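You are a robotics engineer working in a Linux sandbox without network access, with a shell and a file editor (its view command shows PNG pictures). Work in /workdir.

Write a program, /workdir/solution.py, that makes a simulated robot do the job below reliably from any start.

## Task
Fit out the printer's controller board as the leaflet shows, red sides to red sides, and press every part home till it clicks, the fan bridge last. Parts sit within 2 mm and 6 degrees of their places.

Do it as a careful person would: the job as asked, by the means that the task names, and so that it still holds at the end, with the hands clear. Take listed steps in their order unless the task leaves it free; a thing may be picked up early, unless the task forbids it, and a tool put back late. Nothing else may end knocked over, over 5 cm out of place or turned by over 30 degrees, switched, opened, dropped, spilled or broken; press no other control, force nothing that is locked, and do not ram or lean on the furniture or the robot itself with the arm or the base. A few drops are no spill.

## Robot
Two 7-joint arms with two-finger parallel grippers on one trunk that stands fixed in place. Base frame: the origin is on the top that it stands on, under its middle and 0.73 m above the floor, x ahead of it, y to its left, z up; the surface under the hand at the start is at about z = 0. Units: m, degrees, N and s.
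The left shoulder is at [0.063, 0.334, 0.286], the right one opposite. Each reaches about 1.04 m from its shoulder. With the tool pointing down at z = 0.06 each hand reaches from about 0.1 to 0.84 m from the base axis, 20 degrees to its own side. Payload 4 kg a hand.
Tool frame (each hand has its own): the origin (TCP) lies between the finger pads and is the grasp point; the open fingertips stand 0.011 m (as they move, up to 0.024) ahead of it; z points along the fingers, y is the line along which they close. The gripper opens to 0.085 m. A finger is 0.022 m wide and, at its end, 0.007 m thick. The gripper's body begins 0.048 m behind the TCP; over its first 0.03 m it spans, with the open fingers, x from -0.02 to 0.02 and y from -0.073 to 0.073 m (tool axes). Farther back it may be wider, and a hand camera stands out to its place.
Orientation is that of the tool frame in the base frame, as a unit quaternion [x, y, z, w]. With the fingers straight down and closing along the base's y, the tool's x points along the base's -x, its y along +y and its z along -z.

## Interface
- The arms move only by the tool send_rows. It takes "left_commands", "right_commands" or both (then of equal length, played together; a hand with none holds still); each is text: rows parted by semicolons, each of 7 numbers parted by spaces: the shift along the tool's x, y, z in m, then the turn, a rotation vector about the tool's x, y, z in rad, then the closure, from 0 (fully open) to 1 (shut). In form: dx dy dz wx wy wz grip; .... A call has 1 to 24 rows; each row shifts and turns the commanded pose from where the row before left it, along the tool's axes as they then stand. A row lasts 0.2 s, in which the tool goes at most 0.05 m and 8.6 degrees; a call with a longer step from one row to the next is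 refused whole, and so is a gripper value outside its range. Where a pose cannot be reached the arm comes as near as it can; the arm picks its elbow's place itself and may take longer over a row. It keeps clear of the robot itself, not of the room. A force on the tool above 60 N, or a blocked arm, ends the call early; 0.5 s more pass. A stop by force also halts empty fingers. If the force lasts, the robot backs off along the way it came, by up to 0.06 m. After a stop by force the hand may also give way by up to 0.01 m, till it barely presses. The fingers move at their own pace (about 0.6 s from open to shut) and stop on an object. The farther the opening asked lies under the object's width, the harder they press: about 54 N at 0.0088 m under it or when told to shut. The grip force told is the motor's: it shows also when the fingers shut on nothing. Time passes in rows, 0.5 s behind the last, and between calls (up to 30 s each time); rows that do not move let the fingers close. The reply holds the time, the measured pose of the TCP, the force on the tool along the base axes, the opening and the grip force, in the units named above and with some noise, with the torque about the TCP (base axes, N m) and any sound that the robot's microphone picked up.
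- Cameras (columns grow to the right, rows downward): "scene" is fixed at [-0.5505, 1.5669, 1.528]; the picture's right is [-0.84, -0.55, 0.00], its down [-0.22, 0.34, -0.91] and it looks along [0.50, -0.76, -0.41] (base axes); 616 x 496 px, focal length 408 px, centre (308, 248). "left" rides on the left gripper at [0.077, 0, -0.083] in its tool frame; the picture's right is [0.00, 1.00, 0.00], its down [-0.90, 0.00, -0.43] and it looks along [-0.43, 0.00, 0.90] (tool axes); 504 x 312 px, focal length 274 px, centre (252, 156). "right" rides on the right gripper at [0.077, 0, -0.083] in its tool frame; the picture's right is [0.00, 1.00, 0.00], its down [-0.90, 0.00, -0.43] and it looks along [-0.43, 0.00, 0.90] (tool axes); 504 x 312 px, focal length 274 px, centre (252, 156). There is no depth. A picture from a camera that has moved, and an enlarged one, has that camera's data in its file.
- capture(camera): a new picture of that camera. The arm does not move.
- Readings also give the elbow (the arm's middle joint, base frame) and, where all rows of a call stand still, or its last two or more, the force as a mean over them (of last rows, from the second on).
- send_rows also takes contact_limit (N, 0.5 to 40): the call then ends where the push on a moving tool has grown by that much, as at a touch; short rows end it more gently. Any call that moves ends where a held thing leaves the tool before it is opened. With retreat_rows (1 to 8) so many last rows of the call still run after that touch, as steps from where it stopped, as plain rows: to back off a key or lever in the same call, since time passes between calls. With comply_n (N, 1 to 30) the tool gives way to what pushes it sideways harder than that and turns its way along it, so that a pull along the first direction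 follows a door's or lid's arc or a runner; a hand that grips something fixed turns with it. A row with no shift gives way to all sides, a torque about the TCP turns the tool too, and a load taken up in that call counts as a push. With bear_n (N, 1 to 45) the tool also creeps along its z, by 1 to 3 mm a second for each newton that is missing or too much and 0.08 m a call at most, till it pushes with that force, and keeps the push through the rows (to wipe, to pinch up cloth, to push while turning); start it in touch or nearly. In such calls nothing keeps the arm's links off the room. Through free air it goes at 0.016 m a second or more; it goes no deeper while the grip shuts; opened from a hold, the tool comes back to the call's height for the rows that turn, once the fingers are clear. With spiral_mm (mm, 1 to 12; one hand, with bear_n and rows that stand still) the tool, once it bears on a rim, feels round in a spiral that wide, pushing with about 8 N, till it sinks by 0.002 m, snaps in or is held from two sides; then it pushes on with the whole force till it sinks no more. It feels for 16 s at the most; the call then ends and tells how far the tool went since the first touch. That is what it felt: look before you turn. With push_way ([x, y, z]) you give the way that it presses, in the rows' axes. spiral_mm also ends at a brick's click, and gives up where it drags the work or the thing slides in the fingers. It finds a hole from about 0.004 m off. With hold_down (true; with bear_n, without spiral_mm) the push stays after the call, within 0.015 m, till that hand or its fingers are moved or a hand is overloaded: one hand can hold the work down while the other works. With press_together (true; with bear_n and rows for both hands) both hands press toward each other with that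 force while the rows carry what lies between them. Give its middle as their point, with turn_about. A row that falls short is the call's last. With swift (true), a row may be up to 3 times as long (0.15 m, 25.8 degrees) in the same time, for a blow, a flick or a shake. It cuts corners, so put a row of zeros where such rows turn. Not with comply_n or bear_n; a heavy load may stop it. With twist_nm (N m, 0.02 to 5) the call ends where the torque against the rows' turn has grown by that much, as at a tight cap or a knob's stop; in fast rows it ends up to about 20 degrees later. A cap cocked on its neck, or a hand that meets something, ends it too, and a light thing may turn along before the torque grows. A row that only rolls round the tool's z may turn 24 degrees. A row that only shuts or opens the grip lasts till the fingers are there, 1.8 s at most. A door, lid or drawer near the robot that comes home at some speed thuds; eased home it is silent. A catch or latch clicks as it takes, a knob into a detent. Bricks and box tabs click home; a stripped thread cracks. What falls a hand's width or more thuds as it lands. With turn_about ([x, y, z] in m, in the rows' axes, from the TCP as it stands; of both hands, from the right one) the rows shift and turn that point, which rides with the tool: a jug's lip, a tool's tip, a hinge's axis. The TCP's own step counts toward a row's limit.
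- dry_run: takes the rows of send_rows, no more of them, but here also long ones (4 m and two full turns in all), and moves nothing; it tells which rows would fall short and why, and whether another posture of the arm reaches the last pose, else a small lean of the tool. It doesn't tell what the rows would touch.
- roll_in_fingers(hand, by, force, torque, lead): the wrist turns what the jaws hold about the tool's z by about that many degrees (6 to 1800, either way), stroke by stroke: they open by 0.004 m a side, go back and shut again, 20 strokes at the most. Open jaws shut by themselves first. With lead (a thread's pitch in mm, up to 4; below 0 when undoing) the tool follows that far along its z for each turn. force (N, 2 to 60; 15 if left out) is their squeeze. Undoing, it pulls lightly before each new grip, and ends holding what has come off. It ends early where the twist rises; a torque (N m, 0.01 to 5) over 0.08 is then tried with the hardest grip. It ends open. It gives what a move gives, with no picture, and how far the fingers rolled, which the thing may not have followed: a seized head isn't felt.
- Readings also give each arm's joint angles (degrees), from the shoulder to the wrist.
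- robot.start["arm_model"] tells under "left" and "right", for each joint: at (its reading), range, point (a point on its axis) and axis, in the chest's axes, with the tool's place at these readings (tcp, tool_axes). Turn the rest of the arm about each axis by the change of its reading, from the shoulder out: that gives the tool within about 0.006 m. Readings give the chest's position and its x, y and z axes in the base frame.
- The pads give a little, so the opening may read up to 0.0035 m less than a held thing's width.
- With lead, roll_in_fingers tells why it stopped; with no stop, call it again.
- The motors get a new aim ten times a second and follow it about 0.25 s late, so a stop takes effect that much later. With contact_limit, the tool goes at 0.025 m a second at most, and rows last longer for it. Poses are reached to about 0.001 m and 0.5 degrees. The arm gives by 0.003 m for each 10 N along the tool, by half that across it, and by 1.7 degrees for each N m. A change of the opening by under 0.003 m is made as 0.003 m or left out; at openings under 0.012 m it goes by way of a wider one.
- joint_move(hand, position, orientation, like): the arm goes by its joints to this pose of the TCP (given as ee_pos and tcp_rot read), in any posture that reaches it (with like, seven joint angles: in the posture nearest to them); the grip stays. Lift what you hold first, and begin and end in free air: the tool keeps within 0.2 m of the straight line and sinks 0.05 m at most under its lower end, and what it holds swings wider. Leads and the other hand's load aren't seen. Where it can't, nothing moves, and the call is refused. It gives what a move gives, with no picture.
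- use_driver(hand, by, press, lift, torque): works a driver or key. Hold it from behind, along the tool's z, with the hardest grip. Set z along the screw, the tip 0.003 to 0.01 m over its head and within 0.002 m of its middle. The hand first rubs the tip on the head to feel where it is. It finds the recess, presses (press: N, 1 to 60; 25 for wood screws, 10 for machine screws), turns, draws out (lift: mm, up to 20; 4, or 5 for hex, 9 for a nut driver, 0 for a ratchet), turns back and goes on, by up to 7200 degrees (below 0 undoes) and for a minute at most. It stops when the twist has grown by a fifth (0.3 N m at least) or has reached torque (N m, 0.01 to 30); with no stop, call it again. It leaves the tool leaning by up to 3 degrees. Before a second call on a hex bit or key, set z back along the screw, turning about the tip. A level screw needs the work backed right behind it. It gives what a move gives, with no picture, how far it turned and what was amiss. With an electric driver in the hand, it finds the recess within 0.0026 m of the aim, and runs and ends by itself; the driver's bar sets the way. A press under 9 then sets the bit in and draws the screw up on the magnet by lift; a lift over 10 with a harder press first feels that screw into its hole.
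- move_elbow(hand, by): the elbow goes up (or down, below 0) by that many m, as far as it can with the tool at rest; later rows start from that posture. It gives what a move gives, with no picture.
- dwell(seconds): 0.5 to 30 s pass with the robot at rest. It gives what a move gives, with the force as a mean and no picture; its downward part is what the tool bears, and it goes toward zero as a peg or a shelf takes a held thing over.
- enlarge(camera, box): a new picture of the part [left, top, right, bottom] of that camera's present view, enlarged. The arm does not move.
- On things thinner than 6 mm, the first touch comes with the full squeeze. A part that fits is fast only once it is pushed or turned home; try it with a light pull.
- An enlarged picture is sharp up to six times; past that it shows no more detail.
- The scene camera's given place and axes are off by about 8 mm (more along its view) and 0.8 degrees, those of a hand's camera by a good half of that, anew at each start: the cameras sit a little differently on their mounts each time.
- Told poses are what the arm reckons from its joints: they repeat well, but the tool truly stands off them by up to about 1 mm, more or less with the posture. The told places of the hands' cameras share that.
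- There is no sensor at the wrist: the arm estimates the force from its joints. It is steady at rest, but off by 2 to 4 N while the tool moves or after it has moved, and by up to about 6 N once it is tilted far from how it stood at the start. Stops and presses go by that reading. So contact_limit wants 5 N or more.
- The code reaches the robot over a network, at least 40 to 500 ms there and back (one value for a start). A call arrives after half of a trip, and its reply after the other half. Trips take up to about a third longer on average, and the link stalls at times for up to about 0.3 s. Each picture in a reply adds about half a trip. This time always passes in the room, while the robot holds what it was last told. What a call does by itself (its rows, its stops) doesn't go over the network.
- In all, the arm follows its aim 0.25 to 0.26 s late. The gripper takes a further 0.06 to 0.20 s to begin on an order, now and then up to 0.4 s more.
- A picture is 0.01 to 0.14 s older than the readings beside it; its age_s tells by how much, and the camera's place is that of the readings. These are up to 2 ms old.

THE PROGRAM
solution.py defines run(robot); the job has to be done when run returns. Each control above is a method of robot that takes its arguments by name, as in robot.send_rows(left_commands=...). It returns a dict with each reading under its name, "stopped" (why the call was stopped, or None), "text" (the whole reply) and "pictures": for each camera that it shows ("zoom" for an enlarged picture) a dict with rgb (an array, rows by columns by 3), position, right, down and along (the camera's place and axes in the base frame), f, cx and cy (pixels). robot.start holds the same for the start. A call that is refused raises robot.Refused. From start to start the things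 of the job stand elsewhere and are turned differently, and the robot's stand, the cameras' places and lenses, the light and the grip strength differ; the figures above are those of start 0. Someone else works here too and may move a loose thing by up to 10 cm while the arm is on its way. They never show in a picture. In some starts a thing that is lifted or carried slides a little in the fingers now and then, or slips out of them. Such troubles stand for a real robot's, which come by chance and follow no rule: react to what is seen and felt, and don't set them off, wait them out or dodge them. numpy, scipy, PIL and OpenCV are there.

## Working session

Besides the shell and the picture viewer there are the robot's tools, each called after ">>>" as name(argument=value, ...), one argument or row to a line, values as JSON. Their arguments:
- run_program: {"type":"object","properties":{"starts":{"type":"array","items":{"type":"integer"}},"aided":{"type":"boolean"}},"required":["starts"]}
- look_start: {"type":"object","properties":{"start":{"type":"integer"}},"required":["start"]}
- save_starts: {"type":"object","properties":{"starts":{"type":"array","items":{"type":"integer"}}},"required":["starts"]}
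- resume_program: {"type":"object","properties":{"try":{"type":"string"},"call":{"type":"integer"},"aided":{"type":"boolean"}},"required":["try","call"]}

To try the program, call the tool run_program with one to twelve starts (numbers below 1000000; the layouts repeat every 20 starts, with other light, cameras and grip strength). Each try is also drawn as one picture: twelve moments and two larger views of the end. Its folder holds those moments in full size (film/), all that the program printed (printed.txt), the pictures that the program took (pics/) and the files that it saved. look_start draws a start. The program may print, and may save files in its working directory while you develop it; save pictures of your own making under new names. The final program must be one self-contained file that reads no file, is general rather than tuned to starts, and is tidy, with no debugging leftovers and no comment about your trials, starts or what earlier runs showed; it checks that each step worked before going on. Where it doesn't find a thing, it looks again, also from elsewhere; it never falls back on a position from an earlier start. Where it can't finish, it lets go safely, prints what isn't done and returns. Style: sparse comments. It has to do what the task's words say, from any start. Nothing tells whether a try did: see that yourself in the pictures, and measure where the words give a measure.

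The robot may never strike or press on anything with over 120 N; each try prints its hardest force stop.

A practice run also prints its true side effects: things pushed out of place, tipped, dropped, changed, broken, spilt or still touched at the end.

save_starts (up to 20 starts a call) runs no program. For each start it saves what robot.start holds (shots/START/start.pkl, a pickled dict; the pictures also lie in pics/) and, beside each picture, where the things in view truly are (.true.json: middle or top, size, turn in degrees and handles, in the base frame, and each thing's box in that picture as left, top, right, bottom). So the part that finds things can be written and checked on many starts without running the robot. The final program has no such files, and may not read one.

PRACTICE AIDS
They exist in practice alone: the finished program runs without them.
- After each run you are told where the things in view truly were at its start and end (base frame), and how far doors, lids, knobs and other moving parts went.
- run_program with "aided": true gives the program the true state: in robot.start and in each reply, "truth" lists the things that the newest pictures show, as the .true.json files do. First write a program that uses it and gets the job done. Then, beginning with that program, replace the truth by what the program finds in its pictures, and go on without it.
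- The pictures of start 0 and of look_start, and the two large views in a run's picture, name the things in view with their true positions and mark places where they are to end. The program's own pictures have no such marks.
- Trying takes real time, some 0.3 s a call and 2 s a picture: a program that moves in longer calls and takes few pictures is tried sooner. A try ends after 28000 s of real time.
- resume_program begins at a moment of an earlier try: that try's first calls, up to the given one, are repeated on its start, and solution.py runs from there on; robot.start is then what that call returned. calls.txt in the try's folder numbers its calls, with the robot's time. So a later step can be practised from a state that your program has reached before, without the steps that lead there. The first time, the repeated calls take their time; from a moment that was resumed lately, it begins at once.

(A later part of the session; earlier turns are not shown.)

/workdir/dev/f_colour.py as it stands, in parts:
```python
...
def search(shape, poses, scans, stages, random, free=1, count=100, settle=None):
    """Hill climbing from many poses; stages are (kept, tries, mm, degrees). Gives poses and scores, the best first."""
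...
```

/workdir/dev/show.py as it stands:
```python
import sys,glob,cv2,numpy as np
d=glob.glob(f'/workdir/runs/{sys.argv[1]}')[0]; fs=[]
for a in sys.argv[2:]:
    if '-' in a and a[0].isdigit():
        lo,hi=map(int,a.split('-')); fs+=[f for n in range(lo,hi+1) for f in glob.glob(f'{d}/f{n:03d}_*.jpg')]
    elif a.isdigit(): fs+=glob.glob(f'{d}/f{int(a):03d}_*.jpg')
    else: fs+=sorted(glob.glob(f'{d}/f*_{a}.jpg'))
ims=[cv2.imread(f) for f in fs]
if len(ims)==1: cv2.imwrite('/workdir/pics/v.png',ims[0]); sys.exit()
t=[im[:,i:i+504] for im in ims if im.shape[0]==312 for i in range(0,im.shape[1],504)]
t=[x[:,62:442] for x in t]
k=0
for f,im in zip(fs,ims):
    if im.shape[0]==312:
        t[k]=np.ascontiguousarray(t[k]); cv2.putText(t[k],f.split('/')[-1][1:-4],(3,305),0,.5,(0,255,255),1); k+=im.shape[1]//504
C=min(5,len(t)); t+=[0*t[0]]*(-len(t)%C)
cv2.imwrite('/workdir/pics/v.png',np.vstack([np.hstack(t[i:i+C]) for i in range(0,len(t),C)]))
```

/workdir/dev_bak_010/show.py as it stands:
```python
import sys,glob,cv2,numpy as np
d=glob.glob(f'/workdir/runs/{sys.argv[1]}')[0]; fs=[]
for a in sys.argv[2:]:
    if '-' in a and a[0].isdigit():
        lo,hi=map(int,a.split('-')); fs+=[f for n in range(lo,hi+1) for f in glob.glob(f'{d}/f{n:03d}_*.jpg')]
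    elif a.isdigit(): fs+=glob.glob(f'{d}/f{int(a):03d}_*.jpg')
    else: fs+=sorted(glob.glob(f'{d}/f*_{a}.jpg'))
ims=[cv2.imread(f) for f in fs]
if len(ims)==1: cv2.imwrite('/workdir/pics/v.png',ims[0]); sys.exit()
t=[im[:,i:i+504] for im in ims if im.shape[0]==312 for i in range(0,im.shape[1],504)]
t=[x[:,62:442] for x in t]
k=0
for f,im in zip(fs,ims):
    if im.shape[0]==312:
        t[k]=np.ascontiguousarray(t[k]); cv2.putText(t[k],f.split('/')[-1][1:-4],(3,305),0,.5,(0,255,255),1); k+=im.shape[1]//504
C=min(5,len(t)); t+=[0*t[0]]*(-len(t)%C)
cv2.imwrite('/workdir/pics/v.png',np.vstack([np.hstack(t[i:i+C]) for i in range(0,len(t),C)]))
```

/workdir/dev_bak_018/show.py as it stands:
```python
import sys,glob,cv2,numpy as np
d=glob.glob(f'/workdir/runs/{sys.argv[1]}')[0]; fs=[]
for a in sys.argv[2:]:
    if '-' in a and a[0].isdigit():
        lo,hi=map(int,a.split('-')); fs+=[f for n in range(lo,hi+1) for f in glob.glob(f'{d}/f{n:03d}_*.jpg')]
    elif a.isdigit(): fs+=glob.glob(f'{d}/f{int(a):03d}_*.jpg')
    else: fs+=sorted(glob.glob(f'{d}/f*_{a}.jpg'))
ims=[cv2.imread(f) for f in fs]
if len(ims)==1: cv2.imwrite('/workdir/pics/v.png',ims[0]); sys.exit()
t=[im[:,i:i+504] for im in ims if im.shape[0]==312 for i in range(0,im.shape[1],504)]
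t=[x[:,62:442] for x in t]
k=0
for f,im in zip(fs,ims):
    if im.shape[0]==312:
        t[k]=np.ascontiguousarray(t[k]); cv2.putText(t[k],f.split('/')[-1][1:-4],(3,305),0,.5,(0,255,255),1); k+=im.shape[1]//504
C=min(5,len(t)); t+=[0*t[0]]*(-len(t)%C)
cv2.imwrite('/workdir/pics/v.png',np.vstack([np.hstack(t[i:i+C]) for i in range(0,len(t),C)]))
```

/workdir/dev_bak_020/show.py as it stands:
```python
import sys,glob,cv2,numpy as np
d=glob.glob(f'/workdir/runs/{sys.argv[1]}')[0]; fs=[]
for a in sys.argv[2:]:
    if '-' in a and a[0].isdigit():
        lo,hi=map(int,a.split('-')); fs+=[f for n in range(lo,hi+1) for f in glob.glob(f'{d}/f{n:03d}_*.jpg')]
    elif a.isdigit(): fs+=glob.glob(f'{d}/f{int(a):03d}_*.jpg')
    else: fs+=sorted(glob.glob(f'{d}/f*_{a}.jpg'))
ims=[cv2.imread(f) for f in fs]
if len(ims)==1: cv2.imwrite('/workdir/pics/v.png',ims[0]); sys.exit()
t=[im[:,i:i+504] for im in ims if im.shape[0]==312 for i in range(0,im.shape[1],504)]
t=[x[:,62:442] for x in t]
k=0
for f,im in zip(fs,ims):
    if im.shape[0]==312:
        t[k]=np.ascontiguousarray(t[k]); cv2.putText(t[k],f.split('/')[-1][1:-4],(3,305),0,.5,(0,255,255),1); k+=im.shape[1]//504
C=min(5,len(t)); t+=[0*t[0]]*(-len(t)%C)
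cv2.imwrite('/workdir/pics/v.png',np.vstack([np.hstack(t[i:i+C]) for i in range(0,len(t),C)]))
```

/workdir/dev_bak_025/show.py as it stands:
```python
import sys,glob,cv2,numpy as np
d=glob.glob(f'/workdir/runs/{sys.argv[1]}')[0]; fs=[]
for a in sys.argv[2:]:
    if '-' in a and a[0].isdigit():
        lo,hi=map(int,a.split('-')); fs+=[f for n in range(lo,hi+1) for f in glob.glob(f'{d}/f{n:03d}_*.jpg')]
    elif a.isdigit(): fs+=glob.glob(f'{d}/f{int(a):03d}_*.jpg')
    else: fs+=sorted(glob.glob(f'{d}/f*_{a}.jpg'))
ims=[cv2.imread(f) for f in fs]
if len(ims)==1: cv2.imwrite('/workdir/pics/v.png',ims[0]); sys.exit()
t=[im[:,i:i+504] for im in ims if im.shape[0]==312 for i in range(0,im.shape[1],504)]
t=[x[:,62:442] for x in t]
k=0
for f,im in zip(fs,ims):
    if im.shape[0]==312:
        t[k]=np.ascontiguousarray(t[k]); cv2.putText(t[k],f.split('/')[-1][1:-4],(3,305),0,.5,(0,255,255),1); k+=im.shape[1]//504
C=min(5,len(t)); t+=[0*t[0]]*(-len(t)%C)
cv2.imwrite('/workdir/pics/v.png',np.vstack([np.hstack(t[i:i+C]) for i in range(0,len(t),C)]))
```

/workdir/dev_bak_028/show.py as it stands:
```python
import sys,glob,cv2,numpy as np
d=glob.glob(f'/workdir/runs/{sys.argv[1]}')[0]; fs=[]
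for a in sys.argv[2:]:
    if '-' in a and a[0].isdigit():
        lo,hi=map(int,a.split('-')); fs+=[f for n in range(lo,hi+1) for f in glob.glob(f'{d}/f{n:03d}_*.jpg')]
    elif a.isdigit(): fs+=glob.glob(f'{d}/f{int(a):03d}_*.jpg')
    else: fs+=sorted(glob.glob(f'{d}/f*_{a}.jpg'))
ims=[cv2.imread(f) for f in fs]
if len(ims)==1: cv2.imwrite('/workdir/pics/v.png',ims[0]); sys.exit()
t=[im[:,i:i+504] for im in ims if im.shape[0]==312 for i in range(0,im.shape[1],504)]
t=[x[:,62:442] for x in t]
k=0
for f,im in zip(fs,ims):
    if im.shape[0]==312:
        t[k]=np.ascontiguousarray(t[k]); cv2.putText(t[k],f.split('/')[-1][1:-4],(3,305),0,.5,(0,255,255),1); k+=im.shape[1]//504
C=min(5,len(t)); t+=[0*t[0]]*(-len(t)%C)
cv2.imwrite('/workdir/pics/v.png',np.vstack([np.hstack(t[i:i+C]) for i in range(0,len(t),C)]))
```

```bash
cd /workdir; awk -F'[][ ]' '$2>=1334 && $2<=1420' runs/028_start14/log.txt | grep -v "spot" | sed 's/head pan, tilt: \[[^]]*\]//' | cut -c1-200; python3 dev/show.py 028_start14 99-107
```

```text
[1334 2512s] #99 inspect stick 0.98 change [-0.076 -1.792  1.661 -0.507  0.173  0.425]
[1334 2512s] plan stick [0.366 0.162 0.028] 0.4 right 0.0074 0.0164 0.3146 False
[1338 2522s] #100 pick stick 0.98 change [ 0.173  0.069  0.205  0.115 -0.144 -0.057]
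[1343 2530s] touched right False 0.0 -0.1912
[1344 2531s] grip right 0.0074 0.0076 56.7 [-0.179  0.098  0.191]
[1347 2534s] #101 held stick 0.73 change [ 9.141 -0.497 -7.053  0.363 -6.484  0.   ]
[1353 2553s] watch 300 48 0.7129
[1355 2554s] register right 0.84 [-0.05  -0.097 -0.045]
[1356 2554s] register left 0.82 [ 0.346 -0.472 -0.462]
[1356 2554s] #102 held stick 0.66 change [-7.538  0.814  7.859  0.73   1.861  0.013]
[1361 2560s] register right 0.88 [ 0.018 -0.054 -0.246]
[1362 2560s] register left 0.85 [ 0.286 -0.243 -0.545]
[1362 2560s] #103 held stick 0.69 change [ 0.411  0.283 -0.067  0.396 -0.682 -0.138]
[1363 2562s] aligned stick right 
[1363 2562s]   press [ 0.075 -0.135  9.076] [0. 0. 0.] 0
[1364 2563s]   press [-0.025 -0.535  7.976] [0.2 0.5 0.7] 0
[1365 2564s]   press [0.075 0.665 6.976] [ 0.1 -0.4  0.9] 0
[1366 2565s]   press [0.175 0.465 5.676] [-0.6  1.3  1.9] 0
[1367 2566s]   press [0.275 0.465 5.476] [-0.5  0.3  6.3] 0
[1368 2568s]   press [0.275 0.465 5.476] [-0.9 -0.2  9.6] 0
[1369 2569s]   press [0.075 0.365 5.476] [ 0.9 -1.6 14.1] 0
[1370 2570s]   press [0.275 0.365 5.476] [-0.9 -2.4 19.9] 0
[1371 2571s]   press [0.175 0.265 5.376] [ 0.  -3.3 25.2] 0
[1372 2572s]   press [0.175 0.265 5.376] [-0.2 -3.7 27.7] 0
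[1373 2574s]   press [0.175 0.165 5.276] [-1.2 -2.4 32.7] 0
[1374 2575s]   press [0.175 0.065 5.176] [-1.9 -3.  38.2] 0
[1375 2576s]   press [ 0.375 -0.335  4.976] [-2.4 -3.6 43.6] 0
[1376 2577s]   press [ 0.475 -0.335  4.876] [-2.8 -3.8 46.2] 0
[1377 2578s]   press [ 0.475 -0.435  4.776] [-3.3 -4.5 51.6] 0
[1378 2579s]   eased [ 0.475 -0.335  4.776] [1.1 0.4 0.9]
[1379 2579s] register right 0.88 [-0.018  0.083 -0.214]
[1380 2579s] register left 0.87 [ 0.202 -0.22  -0.536]
[1380 2579s] #104 held stick 0.82 change [-0.261 -0.076  0.431  0.07   0.156 -0.124]
[1380 2579s] no click [ 0.097  0.358  5.206 -0.015  0.13  -0.417]
[1383 2583s] register right 0.85 [-0.16  -0.131 -0.305]
[1384 2583s] register left 0.83 [ 0.305 -0.278 -0.522]
[1384 2583s] #105 seated stick 0.34 change [ 0.377 -0.101  0.979 -0.942  0.888 -0.071]
[1385 2585s]   reply send_rows {} right hand out of reach, approached as far as the arm can: row 3 (row 3: the arm would meet the other arm; short by 0.013 m and 0.0 degrees) | 
[1386 2587s]   reply send_rows {} 
[1394 2603s]   press [ 0.752 -0.155  9.398] [0. 0. 0.] 0
[1395 2604s]   press [-0.348  0.245  7.998] [ 0.4  0.6 -0.6] 0
[1396 2605s]   press [-0.348  0.145  6.598] [ 1.3  0.1 -0.3] 0
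[1397 2606s]   press [0.152 0.545 5.098] [ 1.8 -1.   0. ] 0
[1398 2608s]   press [ 0.452 -0.355  3.998] [ 2.1 -1.  -0.4] 0
[1399 2609s]   press [ 0.252 -0.255  2.798] [ 2.4 -0.4 -1. ] 0
[1400 2610s]   press [-0.448 -0.055  1.398] [ 0.5 -1.3 -0.3] 0
[1401 2611s]   press [ 0.152  0.045 -0.002] [ 0.8 -0.3  0.6] 0
[1402 2612s]   press [-0.148  0.045 -1.102] [ 1.  -0.3  0.1] 0
[1403 2614s]   press [-0.048 -0.055 -2.102] [ 0.5 -0.7  0. ] 0
[1404 2615s]   press [ 0.152  0.245 -3.702] [ 0.4 -1.5  0.8] 0
[1405 2616s]   press [ 0.052  0.545 -4.602] [0.8 0.1 0. ] 0
[1406 2617s]   eased [ 0.052  0.445 -4.602] [ 0.8 -0.2  0.1]
[1414 2634s] #106 inspect stick 0.74 change [   6.455    0.347   -4.917  -19.029   -1.059 -174.766]
[1414 2634s] pushed False [   6.455    0.347   -4.917  -19.029   -1.059 -174.766]
[1420 2646s] #107 inspect stick 0.9 change [  9.941  -0.211   8.492 -42.445  -0.209 171.771]
[1420 2646s] plan stick [ 0.233 -0.092  0.034] 1.6 left 0.0074 0.0164 25.104 False
```

View /workdir/pics/v.png

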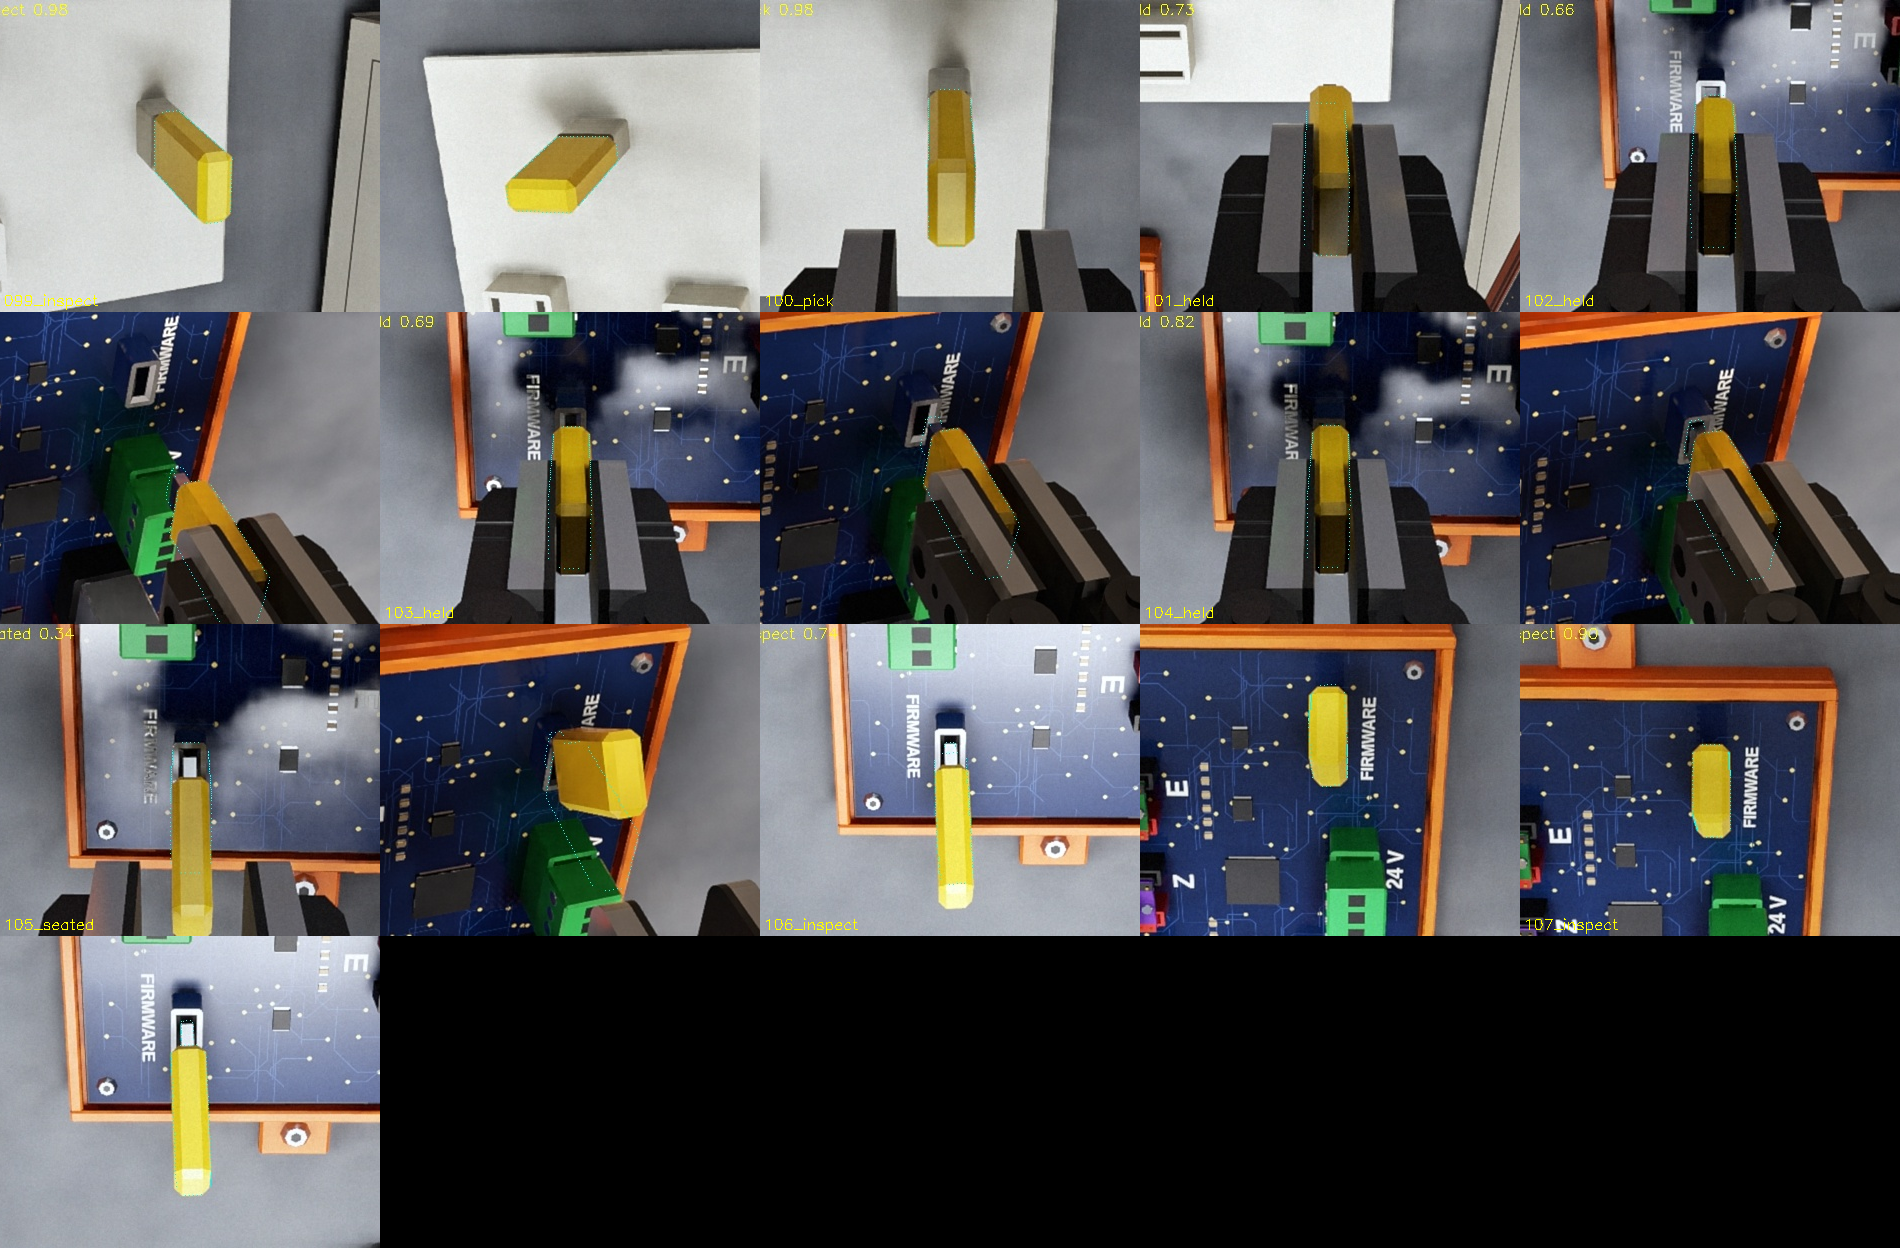

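```bash
cd /workdir; cat > /tmp/pr4.py <<'E'
import re,glob,sys,collections,numpy as np
rows=collections.defaultdict(list)
for f in sorted(sum([glob.glob(f'/workdir/runs/{p}*/log.txt') for p in sys.argv[1:]],[])):
    name=None;seq=[]
    for l in open(f):
        if '] aligned' in l: name=re.search(r'aligned (.*?) (left|right)',l).group(1); seq=[]; call=l.split()[0][1:]
        elif '  press ' in l and name:
            v=[float(x) for x in re.findall(r'-?\d+\.\d*(?:e-?\d+)?',l.split('press')[1])]; seq.append(v+[int(l.split()[-1])])
        elif name and seq and ('eased' in l or 'TROUBLE' in l or 'register' in l):
            s=np.array(seq); k=np.flatnonzero(s[:,5]>5); pre=s[s[:,6]==0]
            rows[name].append(f"{f.split('/')[-2].replace('_start','/')}@{call}:{s[k[0],2] if len(k) else -9:.1f}>{pre[-1,2]:.1f},{pre[:,5].max():.0f}N{'' if s[-1,6] else ' NOCLICK'}"); name=None
for k,v in rows.items(): print(k,'\n  ',' | '.join(x if 'NOCLICK' in x else x.split(':')[1] for x in v))
E
python3 /tmp/pr4.py 025 027 028
```

```text
blue driver 
   5.4>3.1,17N | 5.3>2.8,17N | 5.7>3.3,23N | 5.2>3.5,12N | 6.0>3.3,25N | 5.1>2.9,18N | 5.9>3.2,19N | 4.5>3.1,12N | 5.5>5.2,28N | 5.5>3.2,23N | 5.3>3.1,16N | 4.5>2.7,14N | 5.0>1.6,12N | 5.4>3.0,26N | 5.9>3.3,24N | 5.2>3.1,17N | 5.5>3.6,12N | 027/11@361:5.9>2.1,47N NOCLICK | 5.7>5.3,30N | 5.5>3.2,21N | 5.3>2.9,16N | 5.3>3.7,10N | 6.4>3.0,28N | 5.6>3.4,17N | 5.0>4.9,17N | 5.2>3.2,14N | 5.2>2.9,16N | 5.2>2.6,15N | 027/8@285:5.8>0.7,52N NOCLICK | 4.3>3.5,9N | 5.5>5.4,24N | 5.4>2.5,25N | 5.0>2.6,16N | 5.7>2.9,21N | 5.0>3.0,17N | 5.4>2.7,19N | 5.6>2.9,25N | 5.6>2.8,20N | 5.6>3.5,21N | 5.5>2.5,23N | 5.4>3.2,21N | 5.1>2.9,19N | 5.1>2.8,18N | 5.5>3.0,17N | 5.1>1.8,14N | 5.6>2.9,42N | 5.6>3.1,19N | 5.1>1.7,13N | 4.9>3.0,13N | 4.8>3.3,13N
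gold driver 
   5.5>3.5,14N | 5.3>2.9,15N | 025/5@431:5.2>1.0,50N NOCLICK | 5.6>3.0,24N | 5.9>2.9,27N | 5.8>5.1,26N | 5.5>2.9,20N | 5.3>2.7,25N | 5.4>2.7,20N | 5.8>2.8,25N | 5.9>2.9,24N | 5.8>3.6,18N | 4.6>2.8,15N | 5.7>3.1,18N | 6.1>2.6,21N
red fuse 
   4.1>2.6,13N | 5.0>2.3,21N | 4.8>1.0,10N | 3.6>1.7,11N | 5.6>2.4,19N | 4.9>2.8,14N | 4.1>2.1,11N | 5.3>2.3,21N | 4.9>2.5,19N | 5.1>2.0,23N | 5.2>5.2,28N | 5.4>2.8,19N | 5.4>5.1,27N | 5.5>5.3,23N | 5.2>5.0,29N | 4.6>2.0,13N
blue fuse 
   4.9>2.9,16N | 5.1>2.4,22N | 3.6>1.2,13N | 5.7>3.0,20N | 4.9>3.3,13N | 5.3>3.3,20N | 4.8>2.6,16N | 5.6>2.7,23N | 4.6>2.2,15N | 5.1>2.7,20N | 5.3>4.7,35N | 5.2>3.0,19N | 5.1>2.1,21N | 5.0>2.7,15N | 4.8>2.6,15N | 5.2>3.0,19N | 4.0>2.1,11N
relay 
   5.8>0.9,22N | 025/2@1525:7.1>-0.4,50N NOCLICK | 7.3>2.9,34N | 6.8>1.4,26N | 5.7>1.4,22N | 6.5>1.8,23N | 7.3>3.8,35N | 7.0>2.0,27N | 6.1>3.7,31N | 7.2>1.0,27N | 6.5>3.2,25N | 6.2>3.4,20N | 6.4>3.8,24N | 6.6>1.7,22N | 6.7>3.4,32N | 7.0>3.7,30N | 6.7>1.6,21N
plug 
   7.2>3.7,24N | 7.3>2.1,24N | 6.1>3.6,22N | 5.8>3.4,14N | 6.2>3.6,14N | 6.1>4.3,12N | 6.9>6.6,29N | 7.5>4.2,18N | 6.8>1.3,13N | 7.1>6.6,31N | 6.3>3.6,17N | 028/14@1208:7.2>1.1,50N NOCLICK | 7.0>4.1,19N | 5.8>1.7,12N | 4.5>1.0,11N | 6.2>3.5,17N | 6.4>3.6,14N | 7.0>4.1,15N
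stick 
   5.6>5.0,31N | 5.7>3.5,14N | 6.1>4.7,32N | 5.0>1.8,12N | 4.9>2.6,18N | 6.3>5.8,32N | 6.0>5.2,30N | 5.7>5.7,19N | 6.3>3.2,28N | 6.9>5.8,30N | 5.3>1.6,11N | 028/14@1363:5.5>4.8,52N NOCLICK | 6.5>5.6,26N | 6.5>5.0,28N | 5.5>2.9,21N | 5.0>3.3,12N | 5.3>1.8,12N
bridge 
   1.1>0.9,16N | 0.9>0.7,31N | 0.7>0.5,23N | 1.1>0.8,32N | 1.0>0.6,29N | 1.1>0.8,30N | 1.3>0.9,32N | 1.3>1.0,31N | 1.2>1.0,31N | 1.7>1.3,28N | 1.0>0.7,31N | 1.0>0.8,32N | 0.9>0.7,24N
```

```bash
cd /workdir; grep -E "no click|pushed" runs/02[0-8]*/log.txt | cut -c1-150; awk -F'[][ ]' '$2>=1190 && $2<=1272' runs/028_start14/log.txt | grep -v "spot\|register" | sed 's/head pan, tilt: \[[^]]*\]//' | cut -c1-200; python3 dev/show.py 028_start14 87-93
```

```text
runs/020_start0/log.txt:[1048 1850s] no click [-1.052 -0.055  1.011 -0.762 -1.542 -0.222]
runs/020_start0/log.txt:[1087 1909s] pushed True [-0.993  0.333  0.16   0.489  1.758  0.289]
runs/021_start15/log.txt:[839 1828s] no click [-2.22  -0.271  0.888  0.069 -1.541 -0.396]
runs/021_start15/log.txt:[878 1900s] pushed True [-0.585  0.194 -0.412 -1.116  0.468  0.013]
runs/025_start2/log.txt:[1552 2813s] no click [-2.143 -0.024 -0.677 -0.06   1.099  0.675]
runs/025_start2/log.txt:[1591 2871s] pushed True [-0.088 -0.041  0.388 -1.866 -2.557  0.218]
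runs/025_start5/log.txt:[451 872s] no click [ 2.078  0.091  2.599  1.089 -3.491 -0.246]
runs/025_start5/log.txt:[489 937s] pushed True [-0.121  0.28  -0.687  0.267  0.252  0.059]
runs/028_start14/log.txt:[1229 2346s] no click [-1.592  0.35   1.038 -0.542 -1.514 -0.077]
runs/028_start14/log.txt:[1270 2407s] pushed True [-0.296 -2.602 -0.406 -8.462 -0.297  0.266]
runs/028_start14/log.txt:[1380 2579s] no click [ 0.097  0.358  5.206 -0.015  0.13  -0.417]
runs/028_start14/log.txt:[1414 2634s] pushed False [   6.455    0.347   -4.917  -19.029   -1.059 -174.766]
[1195 2311s] watch 270 60 0.9
[1198 2312s] #88 held plug 0.71 change [-0.172  0.349  0.288  0.736 -0.205  0.003]
[1204 2318s] #89 held plug 0.68 change [-0.083  0.22  -0.259 -0.094  0.044 -0.186]
[1208 2323s] aligned plug left 
[1208 2323s]   press [ 0.137  0.566 10.814] [0. 0. 0.] 0
[1209 2324s]   press [0.137 0.366 9.214] [-0.9 -0.7  1.7] 0
[1210 2325s]   press [0.137 0.366 8.314] [-0.6 -1.6  1.6] 0
[1211 2326s]   press [ 0.237 -0.334  7.614] [-0.9  0.   3.1] 0
[1212 2328s]   press [ 0.137 -0.634  7.214] [0.2 0.2 5.5] 0
[1213 2329s]   press [ 0.237 -0.634  7.214] [-1.4  1.2  8.9] 0
[1214 2330s]   press [ 0.137 -0.634  7.114] [-0.5  2.5 13.2] 0
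[1215 2331s]   press [ 0.237 -0.534  7.114] [-2.3  3.6 17.9] 0
[1216 2332s]   press [ 0.337 -0.134  7.114] [-1.6  3.9 21.2] 0
[1217 2334s]   press [ 0.237 -0.034  7.114] [-1.7  4.5 23.7] 0
[1218 2335s]   press [ 0.237 -0.034  7.014] [-2.3  5.9 28.2] 0
[1219 2336s]   press [0.037 0.266 6.414] [-2.9  7.3 31.7] 0
[1220 2337s]   press [-0.163  1.066  5.214] [-4.4  6.9 32.1] 0
[1221 2338s]   press [-0.163  1.366  4.814] [-2.9  8.  34.6] 0
[1222 2340s]   press [0.037 1.766 3.714] [-3.3  9.3 37.1] 0
[1223 2341s]   press [0.137 2.966 1.314] [-3.1 11.3 37.5] 0
[1224 2342s]   press [0.137 2.966 1.214] [-3.5 13.3 41.2] 0
[1225 2343s]   press [0.137 2.966 1.214] [-4.  14.3 46. ] 0
[1226 2344s]   press [0.037 2.966 1.114] [-4.4 13.8 49.9] 0
[1227 2346s]   eased [0.137 2.766 1.214] [-0.5  0.9  1.6]
[1229 2346s] #90 held plug 0.42 change [ 1.074  0.351 -0.185 -0.329 -1.365 -0.366]
[1229 2346s] no click [-1.592  0.35   1.038 -0.542 -1.514 -0.077]
[1233 2350s] #91 seated plug 0.47 change [ 0.203  0.074  4.228 -0.498  0.093  0.732]
[1244 2369s]   press [ 0.234 -0.057  8.813] [0. 0. 0.] 0
[1245 2370s]   press [ 0.134 -0.057  7.913] [-0.1 -0.2  0.1] 0
[1246 2371s]   press [0.134 0.043 7.013] [ 0.4 -0.3  0.1] 0
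[1247 2373s]   press [0.334 0.043 5.913] [ 0.9 -0.2  0.6] 0
[1248 2374s]   press [ 0.334 -0.057  5.813] [0.7 0.7 4.7] 0
[1249 2375s]   press [ 0.334 -0.057  5.813] [0.4 1.5 7. ] 0
[1250 2376s]   press [ 0.334 -0.057  5.713] [-0.1  2.9 11.5] 0
[1251 2377s]   press [ 0.334 -0.057  5.613] [-0.4  3.9 15.8] 0
[1252 2378s]   press [0.334 0.043 5.613] [-0.8  3.7 19.9] 0
[1253 2380s]   press [ 0.334 -0.057  5.513] [-1.1  4.4 22.1] 0
[1254 2381s]   reply send_rows {}  | heard: snap
[1254 2381s]   press [ 0.334 -3.757 -0.387] [-0.8 -3.8 11.9] 1
[1255 2382s]   reply send_rows {} 
[1255 2382s]   press [ 0.334 -3.757 -1.087] [-1.  -5.1 15.4] 1
[1256 2383s]   eased [ 0.234 -3.757 -0.987] [ 1.3 -1.1  0.2]
[1270 2407s] #92 inspect plug 0.72 change [-0.296 -2.602 -0.406 -8.462 -0.297  0.266]
[1270 2407s] pushed True [-0.296 -2.602 -0.406 -8.462 -0.297  0.266]
```

View /workdir/pics/v.png

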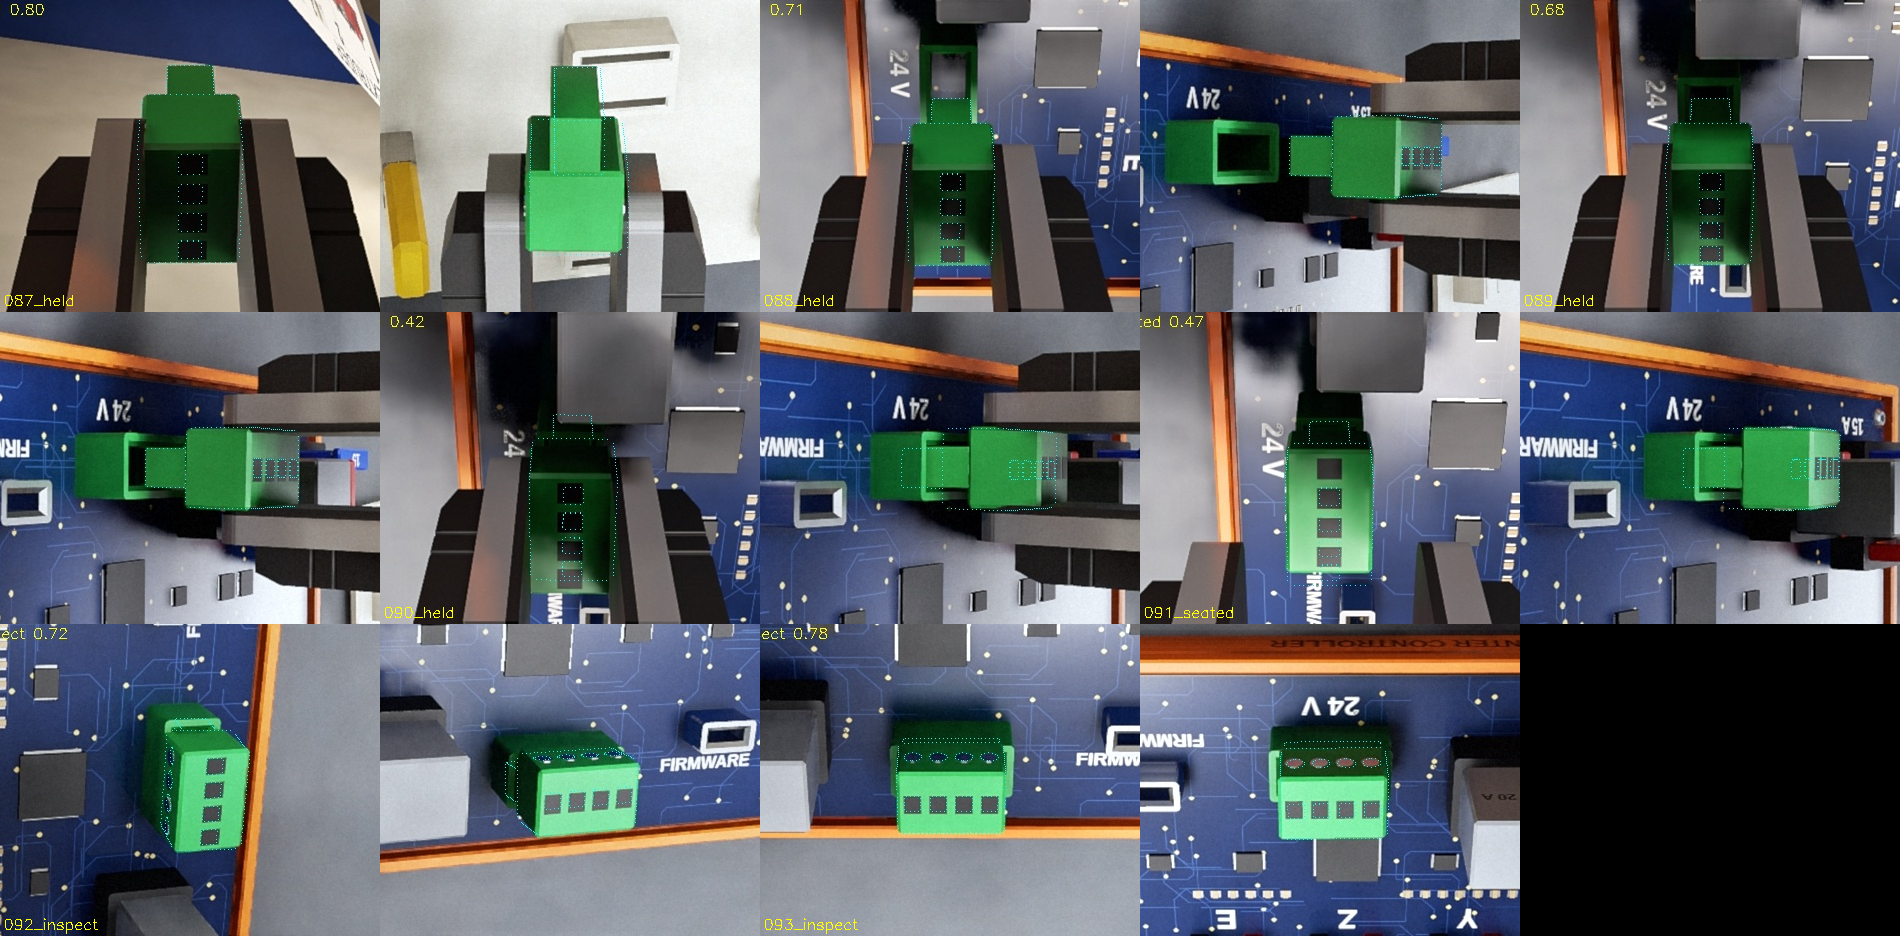

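```bash
cd /workdir; cat /tmp/slips.py; python3 /tmp/slips.py 02 | cut -c1-200 | tail -80
```

```text
import pickle,sys,re,glob,numpy as np
sys.path.insert(0,'/workdir/dev'); import st
m=st.lib()
np.set_printoptions(precision=0,suppress=True,linewidth=200)
for d in sorted(sum((glob.glob(f'/workdir/runs/{r}_*') for r in sys.argv[1:]),[])):
    S={}
    with open(d+'/states.pkl','rb') as f:
        while True:
            try: n,s=pickle.load(f); S[n]=s
            except EOFError: break
    L=open(d+'/log.txt').read().splitlines()
    print(d[-12:], 'picks',sum(' grip ' in l for l in L))
    for i,l in enumerate(L):
        if 'reply' in l and 'left the tool' in l:
            n=int(l[1:].split()[0]); h='left' if '(left hand)' in l else 'right'
            a,b=S[n-1],S[n]
            if not a['held'][h]: print('   not held',n); continue
            name=a['things'][a['held'][h][0]][0]
            g=max(k for k in S if k<n and not S[k]['held'][h])
            sv=next((x for x in L[i:] if ' survey ' in x),None)
            found=[p for nm,p,_ in eval(sv[sv.index('[(') :]) if nm==name] if sv else None
            T=m.pose(b['reply'][h+'_ee_pos'],m.Rotation.from_quat(b['reply'][h+'_tcp_rot']).as_matrix())
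            print('  ',n,name,h,'jm' if 'joint_move' in l else 'rows','thud' if 'thud' in l else '','F',a['reply'][h+'_gripper_force'],'since grip %.0f s'%(a['reply']['time_s']-S[g]['reply']['time_s']),'dur %.1f'%(b['reply']['time_s']-a['reply']['time_s']),np.array(a['reply'][h+'_ee_pos'])*1000,np.array(b['reply'][h+'_ee_pos'])*1000,'z',T[:3,2]*10,'->',found)
```

```bash
cd /workdir; python3 /tmp/slips.py 020 021 022 023 025 027 028 2>&1 | cut -c1-190 | tail -90
```

```text
s/020_start0 picks 24
   314 blue driver right jm  F 54.1 since grip 16 s dur 3.0 [231. 202. 137.] [253. 166. 113.] z [ -2.  -0. -10.] -> [[250, 212, 24]]
   431 blue driver right jm  F 53.4 since grip 11 s dur 2.8 [ 346. -107.  133.] [314.  12. 108.] z [-3.  1. -9.] -> [[276, 79, 15]]
   603 gold driver left jm  F 15.5 since grip 9 s dur 6.2 [237. 448. 130.] [254. 473. 111.] z [ -1.   1. -10.] -> [[247, 469, 7]]
s/020_start1 picks 20
/020_start13 picks 23
   652 red fuse left jm thud F 18.0 since grip 11 s dur 2.2 [ 209. -208.  210.] [ 229. -198.  168.] z [-4. -8. -5.] -> [[286, -226, 1]]
   841 blue fuse left jm thud F 45.1 since grip 10 s dur 3.3 [323. -64. 153.] [371. -37. 129.] z [ 3. -5. -8.] -> [[346, -73, 2]]
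   970 blue fuse left rows  F 45.6 since grip 43 s dur 1.0 [223. 132.  63.] [224. 134.  62.] z [  0.   0. -10.] -> [[226, 136, 24]]
/020_start19 picks 21
   401 gold driver right jm  F 19.9 since grip 8 s dur 6.5 [151. 115.  99.] [ 318. -106.  122.] z [-4.  0. -9.] -> [[303, -153, 8]]
/021_start10 picks 20
/021_start15 picks 24
   903 plug right jm  F 16.6 since grip 9 s dur 2.1 [150. 220. 101.] [207.  98.  98.] z [ -2.  -1. -10.] -> [[161, 103, 10]]
/021_start17 picks 22
   506 red fuse right rows  F 17.3 since grip 3 s dur 1.5 [ 310. -367.   40.] [ 314. -369.  100.] z [ -1.   0. -10.] -> [[310, -352, 2]]
   656 red fuse left jm thud F 16.3 since grip 10 s dur 4.7 [623. 264. 321.] [611.  63. 379.] z [ 7. -5. -5.] -> []
s/021_start2 picks 24
   213 blue driver right jm thud F 17.6 since grip 8 s dur 5.6 [224.  73.  94.] [338. 187. 332.] z [ 7.  1. -7.] -> [[160, 387, 13]]
   323 blue driver left rows  F 17.8 since grip 19 s dur 2.0 [278. 511.  50.] [280. 512.  38.] z [ -0.   1. -10.] -> [[272, 523, 6]]
   2375 blue fuse left jm  F 17.9 since grip 7 s dur 2.5 [134. -58. 101.] [130. -55. 109.] z [-3. -3. -9.] -> [[144, -74, 4]]
   not held 2473
   2616 relay left jm thud F 17.4 since grip 12 s dur 2.4 [106. -43. 212.] [193. -93. 122.] z [-5. -7. -4.] -> [[214, -229, 8]]
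s/021_start3 picks 26
   589 blue fuse left rows thud F 51.5 since grip 2 s dur 1.9 [ 167. -165.  133.] [ 167. -165.  133.] z [ 1. -6. -8.] -> [[121, -197, 2]]
   792 blue fuse left rows  F 19.2 since grip 5 s dur 1.7 [ 127. -190.   40.] [ 130. -187.  100.] z [ -0.  -1. -10.] -> [[134, -180, 2]]
   1078 relay left jm  F 19.3 since grip 9 s dur 3.0 [  58. -171.  102.] [228. -38. 142.] z [-4.  0. -9.] -> [[28, 68, 7]]
s/022_start3 picks 0
/023_start19 picks 0
/025_start17 picks 23
   419 gold driver right jm  F 17.1 since grip 5 s dur 2.2 [140. 100. 102.] [144. 100. 102.] z [ -1.   2. -10.] -> [[142, 49, 8]]
   726 blue fuse right jm  F 16.8 since grip 5 s dur 6.5 [161. -64. 101.] [ 335. -167.  119.] z [-5.  2. -8.] -> [[315, -194, 7]]
   1001 plug left jm  F 16.9 since grip 5 s dur 5.5 [117. -37. 103.] [121. -89.  96.] z [  1.   2. -10.] -> [[63, -100, 8]]
s/025_start2 picks 24
   140 blue driver left jm  F 18.5 since grip 13 s dur 2.1 [298.  34. 110.] [284.  -7. 104.] z [-1. -6. -8.] -> [[160, 387, 13], [318, 38, 10], [231, 35, 8]]
   441 blue driver left jm  F 18.1 since grip 17 s dur 3.5 [325.  31. 135.] [ 311. -109.  101.] z [-3. -6. -7.] -> [[69, 15, 8]]
   793 gold driver left jm  F 17.9 since grip 12 s dur 2.0 [264. -31. 109.] [238. -93. 111.] z [-2. -6. -8.] -> [[60, -26, 13]]
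   1125 red fuse right jm thud F 17.8 since grip 10 s dur 2.0 [143. -31. 135.] [134. -52. 110.] z [ -0.  -0. -10.] -> [[82, -116, 3]]
s/025_start3 picks 30
   163 blue driver left jm thud F 53.6 since grip 24 s dur 2.4 [308.  75. 200.] [297.  46. 200.] z [ -2.  -2. -10.] -> [[374, -146, 7], [110, -56, 7], [276, 87, 10]]
   631 red fuse right jm  F 20.0 since grip 6 s dur 3.2 [163.  97. 100.] [185. 124. 100.] z [ -0.   2. -10.] -> [[187, 75, 2]]
   787 red fuse left jm  F 51.2 since grip 32 s dur 3.5 [264. 111. 122.] [255.  76. 122.] z [ -2.  -0. -10.] -> [[209, 10, 19]]
   1131 blue fuse right rows  F 19.8 since grip 4 s dur 1.9 [130.  94.  40.] [126.  97. 100.] z [  0.  -0. -10.] -> [[101, 105, 2]]
   1257 blue fuse left jm  F 52.0 since grip 32 s dur 3.3 [248.  71. 117.] [225.  35. 121.] z [ -0.   0. -10.] -> [[264, 25, 18]]
s/025_start5 picks 19
s/025_start6 picks 22
/027_start11 picks 20
   not held 528
/027_start12 picks 19
   562 blue fuse left rows thud F 17.8 since grip 12 s dur 0.7 [ 274. -165.  100.] [ 274. -165.  101.] z [-4. -7. -6.] -> [[244, -208, 1]]
s/027_start2 picks 39
   161 blue driver right jm  F 46.5 since grip 17 s dur 2.3 [276.  46. 114.] [281. 127. 116.] z [ -3.   0. -10.] -> [[365, 185, 11], [161, 387, 13], [231, 35, 11]]
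   372 blue driver left rows  F 46.4 since grip 22 s dur 2.9 [287. 189. 119.] [286. 189.  73.] z [  0.  -0. -10.] -> [[160, 387, 13], [327, 192, 12]]
   714 gold driver right jm  F 18.1 since grip 5 s dur 5.6 [378.  89. 100.] [375.  34. 106.] z [  1.   1. -10.] -> [[256, 41, 11]]
   816 gold driver right jm  F 18.6 since grip 5 s dur 3.1 [274.  41. 108.] [274.  35. 123.] z [-3.  0. -9.] -> [[215, 48, 8]]
   1378 relay left jm thud F 18.0 since grip 8 s dur 2.1 [176. -45. 110.] [208. -63. 109.] z [  0.  -3. -10.] -> [[242, -78, 12]]
   1607 plug right jm thud F 47.4 since grip 18 s dur 1.8 [192. -96. 160.] [202. -39. 158.] z [-7.  4. -6.] -> [[159, -122, 11]]
   1730 plug right jm  F 47.0 since grip 26 s dur 2.5 [235. 103. 135.] [228. 151. 123.] z [ -0.  -0. -10.] -> [[264, 151, 23]]
   1864 plug left jm thud F 47.0 since grip 23 s dur 1.4 [259. 143. 200.] [254. 151. 188.] z [ -2.   0. -10.] -> [[143, 159, 7]]
   1997 plug right jm  F 17.8 since grip 5 s dur 4.0 [154. 226. 102.] [289.  82. 129.] z [ -3.   1. -10.] -> [[247, 111, 19]]
s/027_start7 picks 20
s/027_start8 picks 20
s/027_start9 picks 23
/028_start14 picks 27
   688 relay left jm thud F 21.4 since grip 10 s dur 1.2 [ 229. -201.  135.] [ 220. -198.  134.] z [-6. -5. -6.] -> [[76, -504, 8]]
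   763 relay right jm  F 20.2 since grip 8 s dur 1.3 [ 143. -424.  108.] [ 158. -408.  106.] z [ 1.  6. -8.] -> [[121, -439, 8]]
   1091 plug left jm thud F 56.7 since grip 16 s dur 2.5 [214. 139. 200.] [216. 109. 200.] z [-7. -6. -3.] -> [[290, 100, 9]]
   1531 bridge right rows  F 57.0 since grip 42 s dur 1.2 [286. -22.  86.] [286. -22.  86.] z [  0.   0. -10.] -> [[287, -32, 26]]
/028_start16 picks 24
   147 blue driver right jm  F 43.5 since grip 5 s dur 4.3 [333. 222. 116.] [295. 305. 122.] z [ -0.   0. -10.] -> [[264, 560, 8], [124, 261, 8], [376, 347, 9]]
   285 blue driver right jm thud F 43.9 since grip 18 s dur 1.7 [314. 166. 200.] [304. 223. 199.] z [-3.  2. -9.] -> [[124, 261, 8], [264, 393, 7], [377, 351, 8]]
   499 blue driver left jm thud F 16.1 since grip 14 s dur 1.3 [250. 194. 200.] [256. 188. 195.] z [ -1. -10.   1.] -> [[377, 350, 8], [289, -131, 7]]
   2554 relay right jm  F 43.8 since grip 28 s dur 1.8 [235. 231. 125.] [233. 281. 127.] z [  1.  -0. -10.] -> [[254, 261, 27]]
/028_start18 picks 19
/028_start24 picks 24
/028_start33 picks 20
   930 relay left jm  F 49.3 since grip 18 s dur 3.0 [267.  32. 119.] [248.  60. 122.] z [ -2.  -2. -10.] -> [[174, 16, 8]]
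   1304 stick left jm  F 48.8 since grip 5 s dur 1.8 [351. 258. 131.] [344. 204. 130.] z [ -0.   0. -10.] -> [[343, 238, 5]]
/028_start39 picks 17
```

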